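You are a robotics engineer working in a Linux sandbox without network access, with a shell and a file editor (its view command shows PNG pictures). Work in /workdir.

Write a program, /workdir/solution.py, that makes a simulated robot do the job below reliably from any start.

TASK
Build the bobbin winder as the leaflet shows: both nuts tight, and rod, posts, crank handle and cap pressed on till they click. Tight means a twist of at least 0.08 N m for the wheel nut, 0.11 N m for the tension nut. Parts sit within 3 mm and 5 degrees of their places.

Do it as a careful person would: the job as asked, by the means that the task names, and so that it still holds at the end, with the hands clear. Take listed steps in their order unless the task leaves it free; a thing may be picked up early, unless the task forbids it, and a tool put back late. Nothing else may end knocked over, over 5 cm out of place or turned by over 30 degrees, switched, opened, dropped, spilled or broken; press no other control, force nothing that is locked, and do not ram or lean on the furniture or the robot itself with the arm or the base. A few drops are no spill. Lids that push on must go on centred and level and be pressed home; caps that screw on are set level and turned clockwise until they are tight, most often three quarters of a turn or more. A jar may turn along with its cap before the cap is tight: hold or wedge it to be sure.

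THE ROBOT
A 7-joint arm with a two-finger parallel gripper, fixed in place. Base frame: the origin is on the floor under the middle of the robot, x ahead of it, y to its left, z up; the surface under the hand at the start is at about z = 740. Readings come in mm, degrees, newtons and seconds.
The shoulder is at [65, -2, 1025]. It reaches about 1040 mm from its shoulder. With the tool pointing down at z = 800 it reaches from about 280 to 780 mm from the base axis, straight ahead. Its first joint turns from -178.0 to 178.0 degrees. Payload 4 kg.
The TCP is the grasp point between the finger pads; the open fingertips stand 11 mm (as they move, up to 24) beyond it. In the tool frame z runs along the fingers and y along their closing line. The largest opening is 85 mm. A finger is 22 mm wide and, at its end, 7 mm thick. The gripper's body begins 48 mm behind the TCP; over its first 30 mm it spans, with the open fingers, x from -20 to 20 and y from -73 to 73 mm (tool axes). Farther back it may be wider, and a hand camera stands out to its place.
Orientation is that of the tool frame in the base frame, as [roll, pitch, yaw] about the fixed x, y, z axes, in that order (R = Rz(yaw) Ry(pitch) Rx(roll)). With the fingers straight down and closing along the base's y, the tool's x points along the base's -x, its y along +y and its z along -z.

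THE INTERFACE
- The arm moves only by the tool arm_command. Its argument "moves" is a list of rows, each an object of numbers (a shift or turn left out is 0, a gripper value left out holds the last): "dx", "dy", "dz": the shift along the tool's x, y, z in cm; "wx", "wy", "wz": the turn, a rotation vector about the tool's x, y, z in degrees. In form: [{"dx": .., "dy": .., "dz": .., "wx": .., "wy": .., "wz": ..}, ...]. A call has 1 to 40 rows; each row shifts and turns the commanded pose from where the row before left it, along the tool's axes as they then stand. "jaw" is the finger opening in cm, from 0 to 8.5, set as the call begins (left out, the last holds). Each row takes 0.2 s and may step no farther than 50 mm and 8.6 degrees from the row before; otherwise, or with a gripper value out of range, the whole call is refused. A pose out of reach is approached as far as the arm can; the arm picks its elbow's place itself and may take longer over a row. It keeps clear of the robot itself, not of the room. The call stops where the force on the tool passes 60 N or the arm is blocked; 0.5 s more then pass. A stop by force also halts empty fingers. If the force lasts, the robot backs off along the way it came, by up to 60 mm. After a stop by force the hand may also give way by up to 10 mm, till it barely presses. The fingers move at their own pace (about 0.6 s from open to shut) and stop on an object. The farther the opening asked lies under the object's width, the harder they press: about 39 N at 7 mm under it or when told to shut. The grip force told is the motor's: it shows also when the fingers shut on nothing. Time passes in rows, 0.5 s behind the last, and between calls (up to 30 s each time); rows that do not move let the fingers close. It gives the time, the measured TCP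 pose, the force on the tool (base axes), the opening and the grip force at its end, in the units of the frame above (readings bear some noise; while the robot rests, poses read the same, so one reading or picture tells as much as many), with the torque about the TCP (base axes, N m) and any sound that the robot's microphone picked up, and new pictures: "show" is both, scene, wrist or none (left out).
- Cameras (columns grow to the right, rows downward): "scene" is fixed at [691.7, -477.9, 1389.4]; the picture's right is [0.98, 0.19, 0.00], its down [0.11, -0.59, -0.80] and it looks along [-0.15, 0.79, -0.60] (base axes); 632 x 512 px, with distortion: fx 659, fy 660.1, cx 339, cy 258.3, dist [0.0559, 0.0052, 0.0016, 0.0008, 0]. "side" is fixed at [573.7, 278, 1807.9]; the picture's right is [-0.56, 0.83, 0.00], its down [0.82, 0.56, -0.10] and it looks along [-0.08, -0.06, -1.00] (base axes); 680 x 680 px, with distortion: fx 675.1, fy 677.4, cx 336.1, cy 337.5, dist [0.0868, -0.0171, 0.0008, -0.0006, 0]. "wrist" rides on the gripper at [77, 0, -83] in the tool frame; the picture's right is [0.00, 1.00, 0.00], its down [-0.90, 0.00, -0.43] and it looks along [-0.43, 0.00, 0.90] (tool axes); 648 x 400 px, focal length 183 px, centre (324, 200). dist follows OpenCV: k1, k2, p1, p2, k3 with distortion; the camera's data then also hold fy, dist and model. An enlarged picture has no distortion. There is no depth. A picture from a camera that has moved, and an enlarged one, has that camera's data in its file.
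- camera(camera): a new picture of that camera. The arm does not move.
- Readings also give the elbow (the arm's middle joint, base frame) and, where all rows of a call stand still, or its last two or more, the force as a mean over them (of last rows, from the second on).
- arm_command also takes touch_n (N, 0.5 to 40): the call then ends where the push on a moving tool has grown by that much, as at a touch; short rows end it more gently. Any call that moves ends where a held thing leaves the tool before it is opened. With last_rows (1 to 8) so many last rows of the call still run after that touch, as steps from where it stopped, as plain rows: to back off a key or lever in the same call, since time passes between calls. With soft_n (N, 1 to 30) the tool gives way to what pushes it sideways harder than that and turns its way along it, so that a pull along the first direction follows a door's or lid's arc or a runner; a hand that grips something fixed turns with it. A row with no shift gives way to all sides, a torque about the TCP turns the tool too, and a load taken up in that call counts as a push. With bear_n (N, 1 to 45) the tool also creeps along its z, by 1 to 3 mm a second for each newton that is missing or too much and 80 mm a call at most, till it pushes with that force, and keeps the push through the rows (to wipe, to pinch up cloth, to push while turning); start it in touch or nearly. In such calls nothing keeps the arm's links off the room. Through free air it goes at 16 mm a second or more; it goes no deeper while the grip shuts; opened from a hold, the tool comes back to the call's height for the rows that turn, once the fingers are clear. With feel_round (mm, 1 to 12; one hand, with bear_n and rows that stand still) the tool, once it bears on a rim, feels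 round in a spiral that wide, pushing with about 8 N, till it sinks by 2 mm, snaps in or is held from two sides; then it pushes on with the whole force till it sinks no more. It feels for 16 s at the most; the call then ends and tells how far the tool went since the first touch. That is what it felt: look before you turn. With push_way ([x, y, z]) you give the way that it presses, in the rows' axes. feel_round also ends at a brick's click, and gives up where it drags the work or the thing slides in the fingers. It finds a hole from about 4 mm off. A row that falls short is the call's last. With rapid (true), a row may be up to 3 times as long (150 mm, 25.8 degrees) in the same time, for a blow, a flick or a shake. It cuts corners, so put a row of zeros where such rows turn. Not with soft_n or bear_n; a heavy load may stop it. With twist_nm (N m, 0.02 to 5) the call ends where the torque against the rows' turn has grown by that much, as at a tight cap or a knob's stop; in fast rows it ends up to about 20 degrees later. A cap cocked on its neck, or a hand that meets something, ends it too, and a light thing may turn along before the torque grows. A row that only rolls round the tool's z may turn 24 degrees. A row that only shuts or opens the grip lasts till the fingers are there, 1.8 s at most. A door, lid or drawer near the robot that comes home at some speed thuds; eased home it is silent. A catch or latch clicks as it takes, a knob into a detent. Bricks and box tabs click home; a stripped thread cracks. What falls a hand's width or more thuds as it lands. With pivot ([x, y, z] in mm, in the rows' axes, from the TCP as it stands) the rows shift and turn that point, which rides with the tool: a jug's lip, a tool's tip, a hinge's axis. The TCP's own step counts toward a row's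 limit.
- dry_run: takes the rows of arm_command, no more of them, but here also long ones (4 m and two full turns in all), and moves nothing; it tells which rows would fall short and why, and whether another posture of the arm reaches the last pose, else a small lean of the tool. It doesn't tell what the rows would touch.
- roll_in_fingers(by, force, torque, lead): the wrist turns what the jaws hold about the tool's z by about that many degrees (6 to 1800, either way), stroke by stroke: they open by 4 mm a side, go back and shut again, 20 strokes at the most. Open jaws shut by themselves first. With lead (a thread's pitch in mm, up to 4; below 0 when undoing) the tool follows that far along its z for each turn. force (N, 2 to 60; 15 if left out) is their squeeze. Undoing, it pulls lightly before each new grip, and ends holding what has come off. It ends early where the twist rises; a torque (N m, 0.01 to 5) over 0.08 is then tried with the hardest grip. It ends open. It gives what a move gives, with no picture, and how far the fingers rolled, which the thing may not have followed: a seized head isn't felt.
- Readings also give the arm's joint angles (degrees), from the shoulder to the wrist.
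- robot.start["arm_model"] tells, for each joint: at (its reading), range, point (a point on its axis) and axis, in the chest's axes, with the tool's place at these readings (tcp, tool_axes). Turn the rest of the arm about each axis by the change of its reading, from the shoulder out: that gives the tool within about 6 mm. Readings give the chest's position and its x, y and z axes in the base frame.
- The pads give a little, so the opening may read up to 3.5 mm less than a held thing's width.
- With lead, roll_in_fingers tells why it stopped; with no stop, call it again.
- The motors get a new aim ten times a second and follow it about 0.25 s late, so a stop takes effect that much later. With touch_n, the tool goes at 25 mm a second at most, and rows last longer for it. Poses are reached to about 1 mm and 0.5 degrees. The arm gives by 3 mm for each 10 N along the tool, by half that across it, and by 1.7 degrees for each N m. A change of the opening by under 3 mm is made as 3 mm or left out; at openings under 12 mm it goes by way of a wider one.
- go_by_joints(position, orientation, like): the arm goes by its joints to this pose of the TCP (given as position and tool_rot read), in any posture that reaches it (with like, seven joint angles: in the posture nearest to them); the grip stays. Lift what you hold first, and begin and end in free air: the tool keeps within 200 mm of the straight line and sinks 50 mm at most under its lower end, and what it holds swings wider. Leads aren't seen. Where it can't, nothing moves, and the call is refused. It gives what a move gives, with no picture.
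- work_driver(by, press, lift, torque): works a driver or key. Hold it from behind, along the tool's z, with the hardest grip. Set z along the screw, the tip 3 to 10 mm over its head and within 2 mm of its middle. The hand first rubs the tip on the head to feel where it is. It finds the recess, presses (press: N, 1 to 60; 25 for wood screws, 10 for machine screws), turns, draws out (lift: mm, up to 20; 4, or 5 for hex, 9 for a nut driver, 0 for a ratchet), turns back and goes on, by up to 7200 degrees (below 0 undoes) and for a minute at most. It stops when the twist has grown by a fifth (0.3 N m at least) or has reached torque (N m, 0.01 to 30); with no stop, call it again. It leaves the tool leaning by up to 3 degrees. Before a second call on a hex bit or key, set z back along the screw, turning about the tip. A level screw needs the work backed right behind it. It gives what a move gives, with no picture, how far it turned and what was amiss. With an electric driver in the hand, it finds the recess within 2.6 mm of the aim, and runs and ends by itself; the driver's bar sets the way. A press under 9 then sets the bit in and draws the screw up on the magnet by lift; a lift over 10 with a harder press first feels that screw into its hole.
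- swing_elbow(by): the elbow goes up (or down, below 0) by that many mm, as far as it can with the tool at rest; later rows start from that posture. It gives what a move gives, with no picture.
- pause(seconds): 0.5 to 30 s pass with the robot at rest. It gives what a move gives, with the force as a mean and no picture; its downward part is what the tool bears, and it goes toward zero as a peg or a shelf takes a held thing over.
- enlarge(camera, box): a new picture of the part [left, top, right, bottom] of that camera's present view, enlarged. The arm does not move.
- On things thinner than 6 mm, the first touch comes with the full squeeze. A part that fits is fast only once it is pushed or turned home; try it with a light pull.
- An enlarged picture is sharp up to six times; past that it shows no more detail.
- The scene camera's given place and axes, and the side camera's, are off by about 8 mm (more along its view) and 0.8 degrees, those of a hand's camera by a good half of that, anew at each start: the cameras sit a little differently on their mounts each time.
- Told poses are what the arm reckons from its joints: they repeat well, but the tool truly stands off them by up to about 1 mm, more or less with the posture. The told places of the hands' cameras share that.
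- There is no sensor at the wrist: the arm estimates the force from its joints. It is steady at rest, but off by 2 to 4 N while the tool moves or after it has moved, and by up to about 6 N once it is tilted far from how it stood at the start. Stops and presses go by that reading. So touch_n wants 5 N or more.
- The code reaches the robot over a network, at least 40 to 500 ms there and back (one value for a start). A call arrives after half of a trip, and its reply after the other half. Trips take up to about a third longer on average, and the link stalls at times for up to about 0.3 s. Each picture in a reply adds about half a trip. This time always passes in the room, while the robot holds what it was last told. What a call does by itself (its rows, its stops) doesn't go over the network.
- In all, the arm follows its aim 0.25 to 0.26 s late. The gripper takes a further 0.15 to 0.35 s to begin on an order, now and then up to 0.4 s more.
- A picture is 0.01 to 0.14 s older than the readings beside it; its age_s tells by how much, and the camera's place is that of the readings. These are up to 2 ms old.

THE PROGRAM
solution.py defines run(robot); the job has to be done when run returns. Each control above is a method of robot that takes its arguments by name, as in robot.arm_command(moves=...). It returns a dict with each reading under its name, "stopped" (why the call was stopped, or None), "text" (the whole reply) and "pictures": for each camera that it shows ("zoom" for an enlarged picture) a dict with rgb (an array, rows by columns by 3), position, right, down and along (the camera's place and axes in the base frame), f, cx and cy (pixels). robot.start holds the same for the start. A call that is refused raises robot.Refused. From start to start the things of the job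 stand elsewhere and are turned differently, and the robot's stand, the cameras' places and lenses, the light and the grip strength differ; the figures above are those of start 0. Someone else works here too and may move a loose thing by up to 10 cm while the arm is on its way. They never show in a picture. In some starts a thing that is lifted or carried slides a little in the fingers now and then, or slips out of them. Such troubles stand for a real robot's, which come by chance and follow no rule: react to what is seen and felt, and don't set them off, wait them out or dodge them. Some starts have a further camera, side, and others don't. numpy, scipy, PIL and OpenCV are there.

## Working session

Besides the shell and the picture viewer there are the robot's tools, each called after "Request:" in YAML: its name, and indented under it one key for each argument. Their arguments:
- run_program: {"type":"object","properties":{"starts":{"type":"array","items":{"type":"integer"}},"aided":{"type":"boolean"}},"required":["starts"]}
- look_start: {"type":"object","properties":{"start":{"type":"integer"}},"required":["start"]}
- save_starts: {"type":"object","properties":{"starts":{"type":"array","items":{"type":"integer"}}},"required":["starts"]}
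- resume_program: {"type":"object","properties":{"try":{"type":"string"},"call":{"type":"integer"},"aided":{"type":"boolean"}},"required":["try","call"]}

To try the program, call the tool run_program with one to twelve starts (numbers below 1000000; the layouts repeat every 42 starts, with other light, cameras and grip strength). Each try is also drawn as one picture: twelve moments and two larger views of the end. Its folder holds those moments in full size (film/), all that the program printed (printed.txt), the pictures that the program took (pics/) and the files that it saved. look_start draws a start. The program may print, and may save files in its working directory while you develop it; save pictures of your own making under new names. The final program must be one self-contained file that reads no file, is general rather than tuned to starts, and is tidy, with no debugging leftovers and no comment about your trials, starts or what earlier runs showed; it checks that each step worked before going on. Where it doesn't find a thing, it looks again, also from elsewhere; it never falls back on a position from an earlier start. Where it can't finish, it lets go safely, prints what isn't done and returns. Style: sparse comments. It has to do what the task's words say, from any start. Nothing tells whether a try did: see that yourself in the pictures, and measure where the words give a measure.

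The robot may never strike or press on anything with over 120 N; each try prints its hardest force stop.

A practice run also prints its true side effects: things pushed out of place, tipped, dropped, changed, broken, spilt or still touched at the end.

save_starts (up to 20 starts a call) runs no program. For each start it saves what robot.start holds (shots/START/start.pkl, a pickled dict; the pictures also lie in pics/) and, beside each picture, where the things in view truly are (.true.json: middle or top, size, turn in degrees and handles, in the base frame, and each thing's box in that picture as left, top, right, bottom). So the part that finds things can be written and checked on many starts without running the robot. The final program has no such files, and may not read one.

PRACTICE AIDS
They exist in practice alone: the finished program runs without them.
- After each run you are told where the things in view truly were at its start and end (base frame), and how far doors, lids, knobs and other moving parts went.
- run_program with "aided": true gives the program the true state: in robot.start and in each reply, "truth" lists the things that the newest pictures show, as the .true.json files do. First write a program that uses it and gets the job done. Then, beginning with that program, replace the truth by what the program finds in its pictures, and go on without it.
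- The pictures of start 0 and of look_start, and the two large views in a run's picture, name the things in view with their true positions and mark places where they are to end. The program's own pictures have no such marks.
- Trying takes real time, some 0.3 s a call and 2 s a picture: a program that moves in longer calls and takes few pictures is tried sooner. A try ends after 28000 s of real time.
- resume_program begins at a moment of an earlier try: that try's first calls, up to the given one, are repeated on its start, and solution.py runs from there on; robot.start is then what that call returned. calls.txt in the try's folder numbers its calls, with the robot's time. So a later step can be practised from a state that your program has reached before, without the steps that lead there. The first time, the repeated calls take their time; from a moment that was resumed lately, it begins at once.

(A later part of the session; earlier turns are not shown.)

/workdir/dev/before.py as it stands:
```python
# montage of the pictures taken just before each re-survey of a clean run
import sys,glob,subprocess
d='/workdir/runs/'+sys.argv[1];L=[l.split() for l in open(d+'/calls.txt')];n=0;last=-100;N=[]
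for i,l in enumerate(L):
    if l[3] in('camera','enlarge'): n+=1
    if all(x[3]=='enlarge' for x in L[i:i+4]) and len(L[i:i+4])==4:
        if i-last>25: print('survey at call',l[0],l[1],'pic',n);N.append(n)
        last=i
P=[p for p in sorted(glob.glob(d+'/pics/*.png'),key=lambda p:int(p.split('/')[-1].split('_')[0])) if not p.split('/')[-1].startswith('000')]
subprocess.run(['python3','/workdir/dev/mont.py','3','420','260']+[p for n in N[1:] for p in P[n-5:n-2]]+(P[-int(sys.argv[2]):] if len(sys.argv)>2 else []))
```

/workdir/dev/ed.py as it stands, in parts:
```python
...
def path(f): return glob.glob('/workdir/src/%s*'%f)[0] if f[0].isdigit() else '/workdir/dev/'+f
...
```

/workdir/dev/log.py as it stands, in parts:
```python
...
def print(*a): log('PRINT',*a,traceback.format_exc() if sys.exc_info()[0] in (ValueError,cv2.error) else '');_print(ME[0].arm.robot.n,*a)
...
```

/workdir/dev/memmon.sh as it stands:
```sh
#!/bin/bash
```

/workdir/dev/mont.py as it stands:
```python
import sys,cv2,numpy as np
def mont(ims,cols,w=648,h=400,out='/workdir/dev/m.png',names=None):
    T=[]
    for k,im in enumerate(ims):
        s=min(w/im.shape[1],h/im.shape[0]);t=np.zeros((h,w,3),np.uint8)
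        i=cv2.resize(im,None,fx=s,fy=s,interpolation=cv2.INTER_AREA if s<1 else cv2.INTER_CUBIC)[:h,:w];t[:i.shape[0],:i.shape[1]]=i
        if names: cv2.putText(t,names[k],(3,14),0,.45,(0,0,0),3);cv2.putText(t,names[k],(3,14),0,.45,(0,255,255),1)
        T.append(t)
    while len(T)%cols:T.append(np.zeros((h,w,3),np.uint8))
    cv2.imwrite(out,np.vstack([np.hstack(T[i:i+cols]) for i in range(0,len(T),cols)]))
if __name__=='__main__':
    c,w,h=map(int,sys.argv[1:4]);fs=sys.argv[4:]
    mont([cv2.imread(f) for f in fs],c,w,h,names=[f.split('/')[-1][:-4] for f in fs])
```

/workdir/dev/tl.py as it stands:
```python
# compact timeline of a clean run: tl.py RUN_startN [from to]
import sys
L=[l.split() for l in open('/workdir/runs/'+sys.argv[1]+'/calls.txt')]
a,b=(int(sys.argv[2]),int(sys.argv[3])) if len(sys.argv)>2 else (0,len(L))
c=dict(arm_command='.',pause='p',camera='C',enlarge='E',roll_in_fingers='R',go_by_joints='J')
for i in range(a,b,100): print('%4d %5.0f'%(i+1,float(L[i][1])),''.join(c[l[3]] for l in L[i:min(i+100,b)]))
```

```bash
cd /workdir && sed -n 1396,1426p solution.py; sed -n 1928,1975p solution.py; sed -n 2018,2112p solution.py; python3 dev/tl.py 057_start39
```

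```text
# ---------------------------------------------------------------- the leaflet's steps

# A part ends at a height over a place on the base, and first meets its mate a rise above that.
Step = namedtuple("Step", "shape mate at height rise finish", defaults=[None])
STEPS = [
    Step(COLLAR, AXLE, AXLE_AT, 0, 48.5),
    Step(COLLAR, SPINDLE_PIN, SPINDLE_AT, 0, 29.6),
    Step(WHEEL, AXLE, AXLE_AT, 10, 38.5),
    Step(SPINDLE, SPINDLE_PIN, SPINDLE_AT, 10, 19.6),
    Step(WHEEL_NUT, AXLE, AXLE_AT, 37.5, 11, "screw"),
    Step(HANDLE, CRANK_PIN, CRANK * LEVEL, CRANK[2], 14, "press"),
    Step(DISC, STUD, STUD_AT, 7.5, 39.1),
    Step(DISC, STUD, STUD_AT, 12.5, 34.1),
    Step(SPRING, STUD, STUD_AT, 17.3, 29.3),
    Step(TENSION_NUT, STUD, STUD_AT, 33.5, 13.1, "screw"),
    Step(GUIDE, GUIDE_HOLE, GUIDE_AT, -12, 12, "press"),
    Step(RED_POST, RED_POST_HOLE, RED_POST_AT, -12, 12, "press"),
    Step(ROD, ROD_HOLE, ROD_AT, -12, 12, "press"),
    Step(SEAT, ROD, ROD_AT, 6, 78),
    Step(SPOOL, ROD, ROD_AT, 15, 69),
    Step(CAP, ROD, ROD_AT, 73, 11, "press"),
    Step(BOBBIN, PEG, PEGS_AT[0], 0, 12),
    Step(BOBBIN, PEG, PEGS_AT[1], 0, 12),
    Step(BOBBIN, SPINDLE, SPINDLE_AT, 46, 12)]
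SHORT_OF_HOME = {None: 0.0, "press": 1.5, "screw": 6.2}  # where a part comes to rest by itself


def home_of(step, room):
    carrier = room.part(WHEEL) if step.shape is HANDLE else room.base
    return Thing(step.shape, carrier.pose @ frame(step.at + Z * step.height))

        self.rise(20)
        return pressed

    def tighten(self, thing, high):
        """Turns a nut down its thread; tells whether it stopped hard."""
        nut, width = Thing(thing.shape, shifted(thing.pose, Z * high)), 2 * thing.shape.radius
        upright = frame(nut.place + Z * (3.5 + tip_reach(width)), leaning(nut.place, -45, 0))
        if np.isfinite(strain(upright) + strain(shifted(upright, 25 * Z))):
            self.reach_round(nut, upright, width + 9)
            tight = self.roll_nut()
        else:
            arc = self.free_way(nut.place + 5 * Z, width, thing, [0], -span(45, 7.5))
            self.reach_round(nut, arc[0], width + 9)
            tight = self.swing_nut(arc, width, high)
        self.rise(25)
        return tight

    def roll_nut(self):
        arm, rolled, tight = self.arm, 0.0, False
        while not tight and rolled < 3600:
            for by, torque in [(900, 0.2)] + 3 * [(60, 0.3)]:
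                reply = arm.note(arm.robot.roll_in_fingers(by=by, lead=LEAD, torque=torque))
                rolled += max(reply["fingers rolled"], 100)
                if "twist" not in (arm.stopped or ""):
                    break
                tight = True
        arm.aim = arm.pose
        return tight

    def swing_nut(self, arc, width, high):
        """Turns a nut with a leaning hand, a quarter turn at a time."""
        arm, sunk, stops = self.arm, 0.0, 0
        arc = shifted(arc, np.linspace(0, -LEAD / 4, len(arc))[:, None] * Z)
        while stops < 4 and sunk < high + 3:
            way = shifted(arc, -min(sunk, high) * Z)
            arm.jaw(width - 6)
            arm.follow(way[1:], twist_nm=0.27)
            stops = stops + 1 if "torque" in (arm.stopped or "") else 0
            sunk += 0 if stops else LEAD / 4
            arm.jaw(width + 9)
            arm.glide(way[norm(way - arm.aim, axis=(1, 2)).argmin()::-1])
        return stops == 4

    def turn_crank(self):
        """Turns the wheel by its crank till that points along the base."""
        arm, room = self.arm, self.room
        wheel, handle = room.part(WHEEL), room.part(HANDLE)
        lever = HANDLE if handle else CRANK_PIN
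# ---------------------------------------------------------------- the job

class Builder(Handler):
    def __init__(self, robot):
        super().__init__(robot)
        self.troubles = (Setback, robot.Refused, ValueError, cv2.error)
        self.to_do, self.earlier_clicks = list(STEPS), 0

    def bring(self, step):
        room, shape = self.room, step.shape
        goal = Thing(shape, shifted(home_of(step, room).pose, Z * SHORT_OF_HOME[step.finish]))
        things = sorted((thing for thing in room.loose if thing.shape is shape),
                        key=lambda thing: norm(thing.place - goal.place))
        for thing in things:
            for moved in range(4):
                self.inspect(thing)
                plan = plan_part(room, thing, goal, (step.rise - SHORT_OF_HOME[step.finish]) / 3, moved)
                if not plan:
                    break
                self.take(thing, plan)
                if plan.goal is goal:
                    return self.insert(step, plan)
                self.set_down(plan)
                thing = plan.goal
        raise Setback(f"there is no way to take the {shape.name}" if things
                      else f"no {shape.name} is to be seen")

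    @property
    def clicked(self):
        return self.arm.clicks > self.earlier_clicks

    def secure(self, step, thing):
        """Presses or screws a part home, and sees that it is there."""
        firm = not step.finish or step.finish == "press" and self.clicked
        for _ in range(4):
            high = self.check(thing, step.rise)
            beside_its_pin = step.shape is HANDLE and firm and not self.clicked
            if high is None or beside_its_pin:
                self.room.built.remove(thing)
                raise Setback(f"the {step.shape.name} is not at its place")
            if firm and high < 2.5:
                return
            if step.finish == "screw":
                firm = self.tighten(thing, high)
            else:
                firm = self.press(thing, high, 52 if step.finish else 10) or firm
        raise Setback(f"the {step.shape.name} would not go home")

    def do(self, step):
        room = self.room
        if len(room.built) + len(self.to_do) == len(STEPS):
            if step.shape not in self.missing() or self.check(home_of(step, room), step.rise) is None:
                if step.shape is HANDLE:
                    self.turn_crank()
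                self.bring(step)
            room.built.append(home_of(step, room))
        self.secure(step, room.built[-1])
        self.to_do.pop(0)
        self.earlier_clicks = self.arm.clicks

    def persist(self, action, *arguments):
        """Does something; after a setback frees the hand, looks about anew and tries again."""
        for attempt in range(6):
            try:
                if attempt and self.room.white is not None:
                    self.withdraw()
                    self.survey()
                return action(*arguments)
            except self.troubles as trouble:
                print(f"Setback: {trouble}.")
        raise Setback("too many setbacks")

    def prepare(self):
        self.find_layout()
        self.calibrate()
        self.survey()

    def build(self):
        try:
            self.persist(self.prepare)
            for step in STEPS:
                self.persist(self.do, step)
            self.persist(self.turn_crank)
            print(f"The bobbin winder is built; {self.arm.clicks} clicks were heard.")
        except Setback:
            left = ", ".join(step.shape.name for step in self.to_do)
            print("Not done:", left or "setting the crank straight")
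        finally:
            if self.room.table:
                with contextlib.suppress(*self.troubles):
                    self.withdraw()


def run(robot):
    Builder(robot).build()
   1     2 .JpC.pC.pC.pCEE.pCEE.pCEE.pCEE.pCEE.pCEE..J.pCEEEEEEEEE.pCEEEEEEEEEEE.pCEEEEEEEEEE.pCEEEEEEEEEEEE.pC
 101    85 EEEEEEEEEEE.pCEEEEEEEEEEE.pCEEEEEEEEEE..pE.pE...pE..pCE.p......pE.pE...pE.pE...pE...pCE.p.....pE...p
 201   226 E...pE.pE....pE...pCE.p.....pE.pE.pE.pE...pE....pCE.p.......pE.pE...pE.pE...pE....pCE.p......pE.pE..
 301   434 RRRRRR..pE.pE.pE.pE.........pE.pE...pE.pE...pE....pE....pE.pE.....pE..pCE.p.....pE.pE..........pE.pE
 401   739 ...pE.pE...pE..pCE.p.....pE.pE...pE.pE...pE..pCE.p.....pE.pE.pE.pE...pE..pCE.p.....pE.pE...pE.pE...p
 501   890 E...pCE.p......pE.pE..RRRRRR..pE.pE...pE.pE...pE....pCE.p.....pE.pE..........pE.pE...pE.pE...pE....p
 601  1240 CE.p.....pE.pE.........pE.pE...pE.pE...pE....pCE.p.....pE.pE............pE.pE..pE.pE........pCEEEEEE
 701  1381 EEE.pCEEEEEEEEE.pCEEEEEEEEEEEE.pCEEEEEEEEEEE.pCEEEEEEEEEEEEEE.pCEEEEEEEEE.pCEEEEEEEEEEE.pCEEEEEEEEEE
 801  1428 E.pCEEEEEEEE..pE.pE...pE...pCE.p......pE.pE...pE.pE...pE......pCEEEEEEEE.pCEEEEEEEEEEEE.pCEEEEEEEEEE
 901  1560 E.pCEEEEEEEEEEEEE.pCEEEEEEEEEEEE.pCEEEEEEEEEEE.pCEEEEEEEEEEE.pCEEEEEE..pE.pE...pE....pE....pE.pE.pE.
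1001  1663 pE.....pE...pCE.p......pE.pE...pE.pE...pE...pCE.p.....pE.pE.............pE.pE..pE.pE...pE....pCE.p..
1101  1819 ...pE.pE...pE.pE...pE....pCE.p.....pE...pE...pE.pE.....pE...pCE.p.....pE.pE.pE.pE.....pE.pE.....pE.p
1201  1966 E..
```

View /workdir/runs/057_start39/film.png

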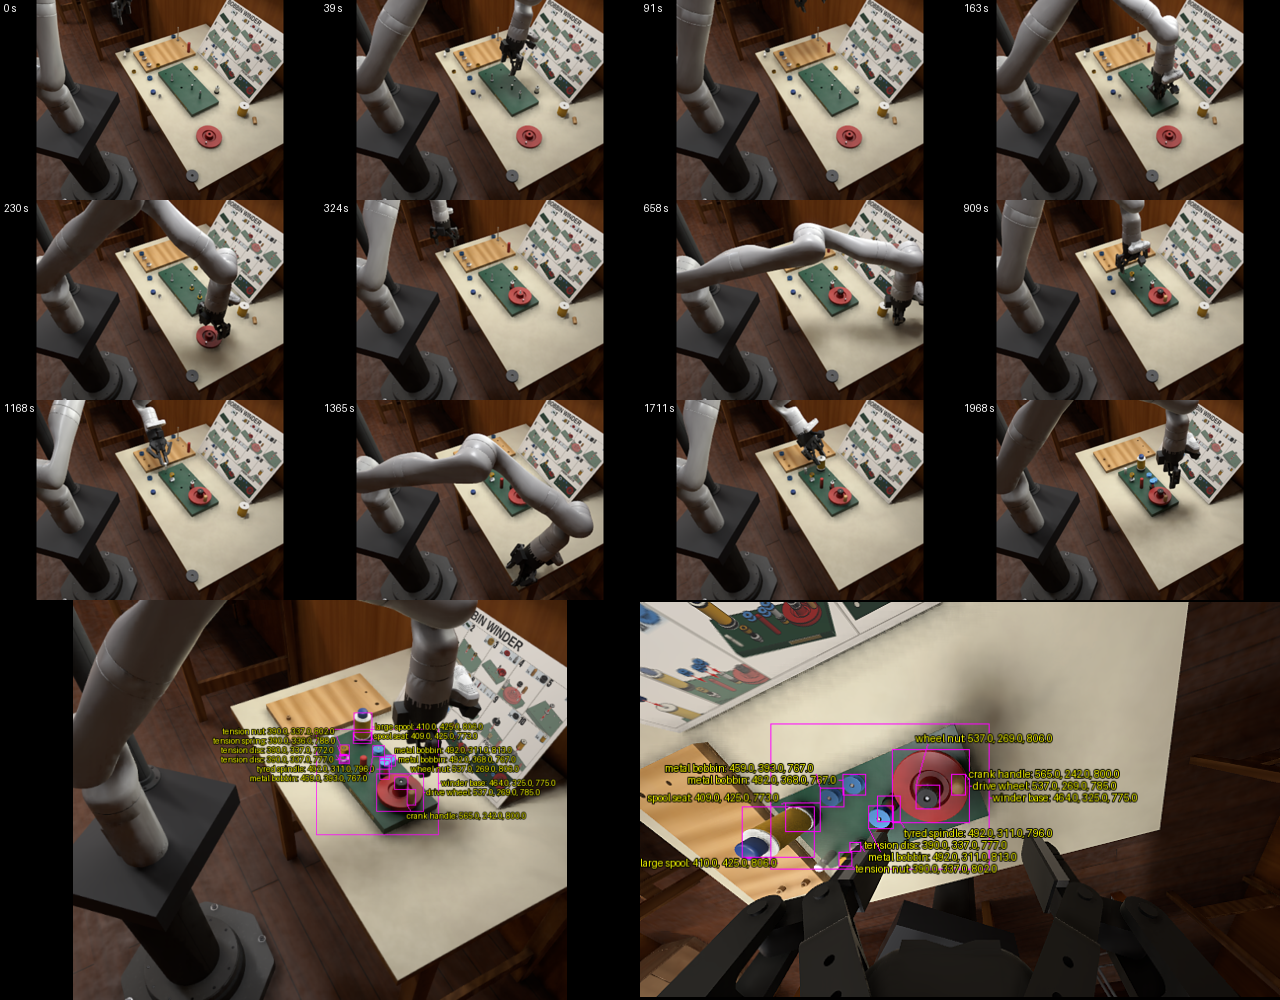

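```bash
cd /workdir && python3 dev/before.py 057_start39; for r in runs/056_* runs/057_*; do echo -n "$r rolls: "; grep -c roll_in $r/calls.txt; done
```

```text
survey at call 47 62.9 pic 23
survey at call 695 1380.4 pic 217
survey at call 865 1544.6 pic 330
runs/056_start32 rolls: 12
runs/056_start33 rolls: 12
runs/056_start34 rolls: 12
runs/056_start35 rolls: 12
runs/056_start36 rolls: 10
runs/057_start37 rolls: 12
runs/057_start38 rolls: 12
runs/057_start39 rolls: 12
runs/057_start40 rolls: 12
runs/057_start41 rolls: 12
```

View /workdir/dev/m.png

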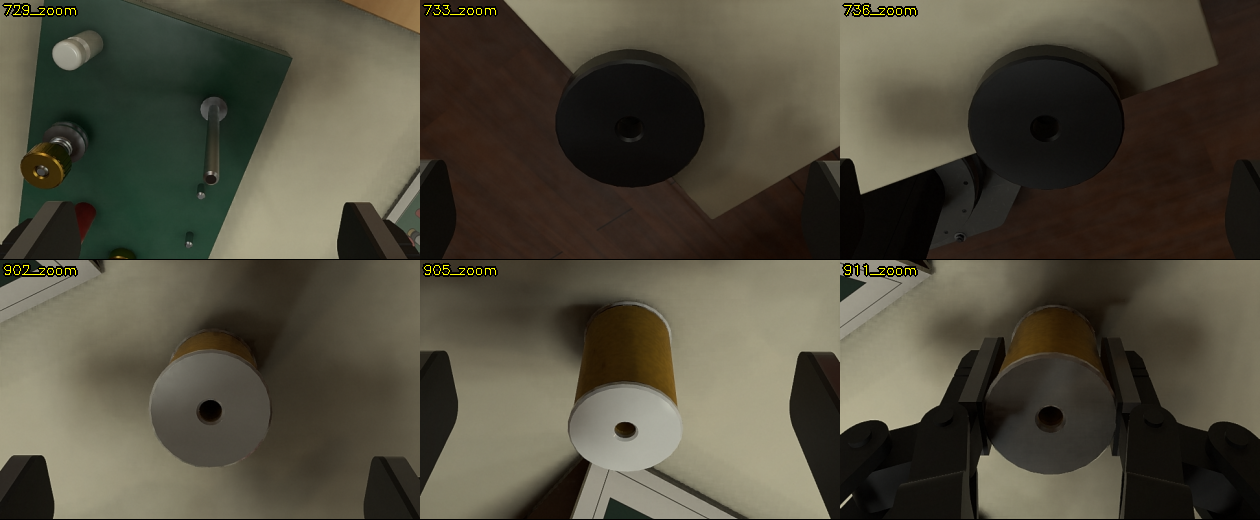

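```bash
cd /workdir && python3 - <<'E'
import glob
for r in sorted(glob.glob('runs/04[67]_*')+glob.glob('runs/05[2-7]_*')):
    L=[l.split() for l in open(r+'/calls.txt')]
    out=[];prev=None
    for i,l in enumerate(L):
        if l[3]=='roll_in_fingers':
            if prev!=i-1: out.append('| #%d'%(i+1))
            out.append('%.0f'%(float(l[1])-float(L[i-1][1])));prev=i
    print(r[5:],' '.join(out))
E
grep -h -i "roll" runs/053_start*/printed.txt | cut -c1-330 | head -16
```

```text
046_start20 | #427 62 59 63 12 12 12 | #901 62 71 40 12 14
046_start21 | #303 63 72 49 12 12 12 | #664 61 70 48 12 11 12
046_start22 | #444 63 60 62 12 12 12 | #647 62 70 48 11 12 12
046_start23 | #302 63 72 40 12 12 12 | #501 61 70 52 12 12 11
046_start24 | #298 63 73 49 12 12 12 | #520 62 71 48 12 12 12
046_start25 | #294 64 60 63 12 12 12 | #504 61 72 49 12 12 12
047_start26 | #303 63 72 50 12 12 12 | #547 62 71 49 8
047_start27 | #514 62 60 63 11 12 12 | #785 62 70 49 12 12 11
047_start28 | #293 65 72 50 12 12 12 | #512 61 71 47 12 11 11
047_start29 | #299 63 60 63 12 12 12 | #540 62 71 48 12 12 12
047_start30 | #487 62 60 63 12 12 12 | #727 61 72 48 12 11 11
047_start31 
052_start54 | #296 63 72 48 12 12 11 | #507 62 71 40 12 11 12
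052_start60 | #584 63 73 49 11 12 11 | #1011 63 70 40 11 11 7
052_start62 | #452 62 60 64 12 12 12 | #673 61 71 47 12 14 15
052_start67 | #326 63 73 49 12 12 11 | #540 61 71 48 11 11 11
052_start72 | #419 62 72 50 12 12 12 | #1014 62 71 49 12 12 12
052_start73 | #896 60 71 51 12 11 12
053_start54 | #292 63 72 49 12 12 11 | #810 62 71 40 12 17 11
053_start60 | #437 63 60 53 12 12 12 | #1012 63 71 39 12 11 11
053_start62 | #499 62 73 50 12 12 12 | #866 62 70 49 12 11 11
053_start67 | #359 63 72 49 13 12 12 | #948 61 70 48 11 12 11
053_start72 | #613 62 72 50 12 12 12 | #1004 62 71 49 12 11 11
053_start73 | #916 60 71 48 12 7
054_start101 | #445 64 72 50 12 12 14 | #666 62 72 47 11 11 11
054_start105 | #303 63 72 49 12 12 11 | #528 62 71 48 12 11 12
054_start85 | #460 64 72 49 12 11 12 | #687 62 71 39 12 14
054_start90 | #295 62 72 48 12 12 12 | #490 63 71 48 12 12 12
054_start92 | #291 62 73 50 12 12 12 | #495 62 70 48 12 12 11
054_start95 | #292 62 73 49 12 12 12 | #515 62 71 48 12 12 11
055_start115 | #650 61 70 48 12 12 12
055_start72 | #413 63 72 50 12 12 12 | #716 62 71 48 12 12 11
055_start86 | #414 63 59 65 12 12 12 | #661 61 71 51 12 12 12
055_start87 | #311 63 72 49 12 12 12 | #553 61 71 51 12 12 11
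055_start94 | #316 62 72 49 12 12 12 | #500 62 71 48 11 12 11
055_start98 | #302 64 72 49 12 12 12 | #508 62 71 48 12 12 11
056_start32 | #295 63 59 62 12 12 12 | #532 62 71 47 12 11 11
056_start33 | #292 63 72 48 11 12 12 | #516 62 72 48 11 11 12
056_start34 | #299 63 72 52 12 12 12 | #489 62 71 48 12 12 15
056_start35 | #315 63 72 48 12 12 12 | #552 61 71 47 12 11 12
056_start36 | #451 62 73 49 12 12 12 | #656 62 71 48 15
057_start37 | #444 63 72 50 12 12 13 | #683 61 71 48 11 11 12
057_start38 | #430 63 60 66 13 12 12 | #640 62 71 50 12 12 12
057_start39 | #301 62 73 49 14 13 12 | #523 62 70 47 11 12 11
057_start40 | #292 63 73 51 12 11 12 | #487 62 71 48 12 11 12
057_start41 | #301 62 72 49 12 12 12 | #521 61 70 47 12 11 15
```

```bash
cd /workdir && cmp solution.py dev/solution_054.py && cat > solution.py <<'E'
def run(robot):
    def nut(r):
        t = r.get("truth") or []
        t = t if isinstance(t, list) else sum((v if isinstance(v, list) else [v] for v in t.values()), [])
        return [{k: v for k, v in x.items() if k != "box"} for x in t if "tension nut" in str(x)][:1]
    print(robot.start["text"][:400])
    r = robot.arm_command(moves=[{}], show="wrist")
    print("before", r["moment"], nut(r))
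    r = robot.arm_command(moves=[{}] * 6, jaw=0)
    print("grip", r["grip_width"], r["gripper_force"], r["moment"])
    out = []
    for i in range(12):
        r = robot.arm_command(moves=[{"wz": 1.0}, {}, {}])
        out.append(r["moment"][2])
    print("moment z per degree", out)
    r = robot.arm_command(moves=[{}] * 6, jaw=3.2, show="wrist")
    print("after", r["moment"], nut(r))
E
```

```text
(no output)
```

Request:
resume_program:
  try: "056_start36"
  call: 659
  aided: true

```text
start 36: the program ran to its end; ended at 1529 s after 15 calls; force stops 0; side effects: none; picture: runs/058_start36/film.png
truly, at the start (base frame, mm): winder base middle [539.0, 143.0, 775.0], turned -48.0 degrees; brass collar middle [460.0, 483.0, 750.0], turned -43.0 degrees; brass collar middle [513.0, 338.0, 745.0], turned -5.0 degrees; drive wheel middle [709.0, -57.0, 753.0], turned -137.0 degrees; tyred spindle middle [303.0, 517.0, 764.0], turned 35.0 degrees; tension disc middle [250.0, 300.0, 766.0], turned -45.0 degrees; tension disc middle [291.0, 259.0, 766.0], turned -45.0 degrees; tension spring middle [198.0, 297.0, 748.0], turned -117.0 degrees; spool seat middle [755.0, 66.0, 744.0], turned 103.0 degrees; large spool middle [665.0, 222.0, 769.0], turned -85.0 degrees; metal bobbin middle [274.0, 438.0, 761.0], turned -135.0 degrees; metal bobbin middle [387.0, 428.0, 761.0], turned -82.0 degrees; metal bobbin middle [359.0, 98.0, 745.0], turned -134.0 degrees; wheel nut middle [182.0, 381.0, 746.0], turned 124.0 degrees; crank handle middle [849.0, 98.0, 748.0], turned 127.0 degrees; tension nut middle [296.0, 346.0, 762.0], turned 112.0 degrees
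truly, at the end (base frame, mm): winder base middle [539.0, 143.0, 775.0], turned -48.0 degrees; brass collar middle [565.0, 126.0, 767.0], turned -123.0 degrees; brass collar middle [606.0, 81.0, 767.0], turned -51.0 degrees; drive wheel middle [606.0, 81.0, 785.0], turned -51.0 degrees; tyred spindle middle [565.0, 126.0, 796.0], turned -13.0 degrees; tension disc middle [466.0, 161.0, 777.0], turned -145.0 degrees; tension disc middle [466.0, 161.0, 772.0], turned -145.0 degrees; tension spring middle [465.0, 161.0, 788.0], turned 172.0 degrees; spool seat middle [755.0, 66.0, 744.0], turned 103.0 degrees; large spool middle [665.0, 222.0, 769.0], turned -85.0 degrees; metal bobbin middle [274.0, 438.0, 761.0], turned -135.0 degrees; metal bobbin middle [387.0, 428.0, 761.0], turned -82.0 degrees; metal bobbin middle [359.0, 98.0, 745.0], turned -134.0 degrees; wheel nut middle [606.0, 80.0, 806.0], turned 125.0 degrees; crank handle middle [630.0, 50.0, 800.0], turned -91.0 degrees; tension nut middle [466.0, 161.0, 802.0], turned 43.0 degrees
t: 1504.1
position: [466.5, 160.6, 825.8]
tool_rot: [-179.4, 0.8, -65.0]
ft_force: [1.2, 1.8, -1.4]
mean force: [1.34, 1.76, -1.25]
moment: [-0.09, 0.18, -0.07]
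grip_width: 32.3
gripper_force: 0.0
joint angles: [33.8, 34.1, 18.9, 107.1, -17.4, 41.1, -69.8]
elbow: [259.9, 127.1, 1372.0]
chest position: [-0.1, -0.0, 1024.7]
chest axes: [[1.0, 0.0, 0.0], [0.0, 1.0, 0.0], [0.0, 0.0, 1.0]]
fingers roll
before [-0.09, 0.22, -0.09] [{'name': 'tension nut', 'centre': [466.0, 161.0, 802.0], 'size': [22.0, 22.0, 13.0], 'yaw': 46.0, 'tilt': 0, 'foot_top_z': [796.0, 809.0]}]
grip 20.5 32.9 [-0.1, 0.35, -0.16]
moment z per degree [0.17, 0.14, 0.12, 0.16, 0.21, 0.13, 0.27, 0.23, 0.3, 0.21, 0.16, 0.11]
after [0.35, 0.15, -0.05] [{'name': 'tension nut', 'centre': [466.0, 161.0, 802.0], 'size': [22.0, 22.0, 13.0], 'yaw': 43.0, 'tilt': 0, 'foot_top_z': [796.0, 809.0]}]
```

```bash
cd /workdir && cp solution.py dev/probe_nut.py && cp dev/solution_054.py solution.py && cmp solution.py runs/057_start41/solution.py && echo restored
```

```text
restored
```

```bash
cd /workdir && pkill -f dev/memmon.sh; cmp solution.py runs/057_start41/solution.py && cmp solution.py runs/056_start32/solution.py && python3 -c "import ast;ast.parse(open('solution.py').read());print('final file = tested file')"; python3 - <<'E'
import glob,os,cv2,numpy as np
P=sorted(glob.glob('runs/055_start115/pics/*zoom*.png')+glob.glob('runs/055_start115/pics/*zoom*.jpg'),key=lambda p:int(os.path.basename(p).split('_')[0]))[-6:]
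T=[]
for p in P:
    im=cv2.resize(cv2.imread(p),(480,296)); cv2.putText(im,os.path.basename(p),(2,14),0,.5,(0,255,255)); T.append(im)
cv2.imwrite('dev/m.png',np.vstack([np.hstack(T[:3]),np.hstack(T[3:])]))
E
```

```text
final file = tested file
```

View /workdir/dev/m.png

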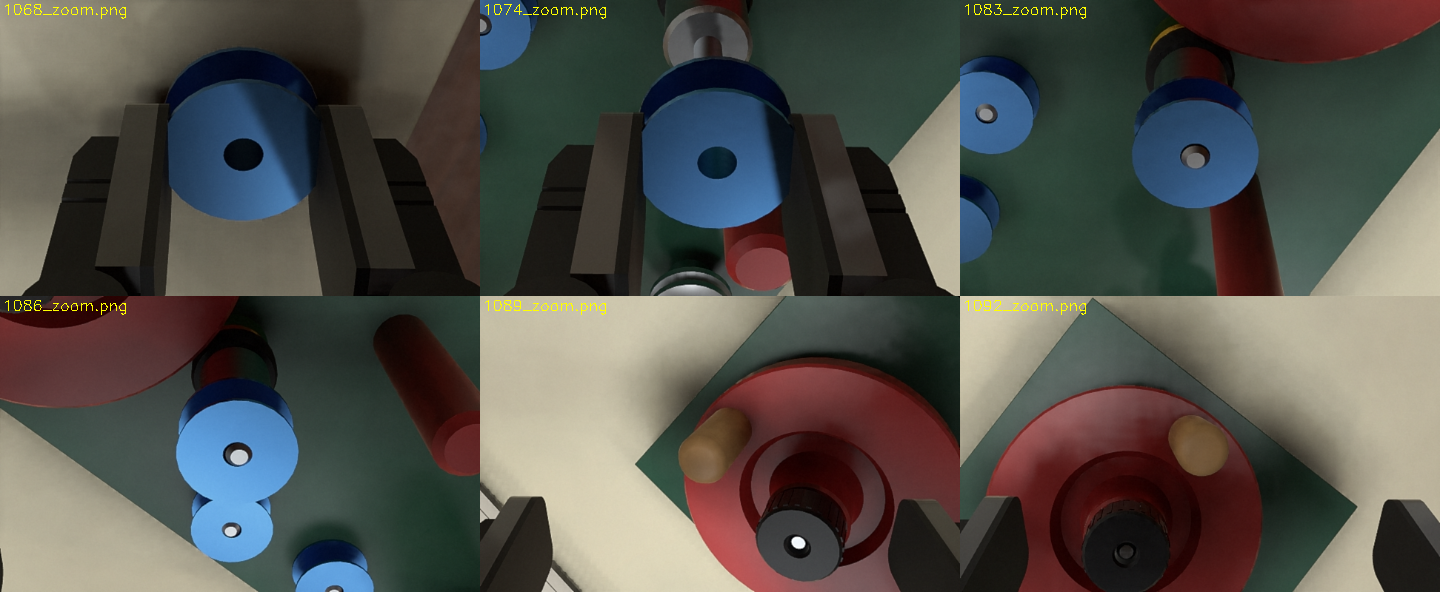

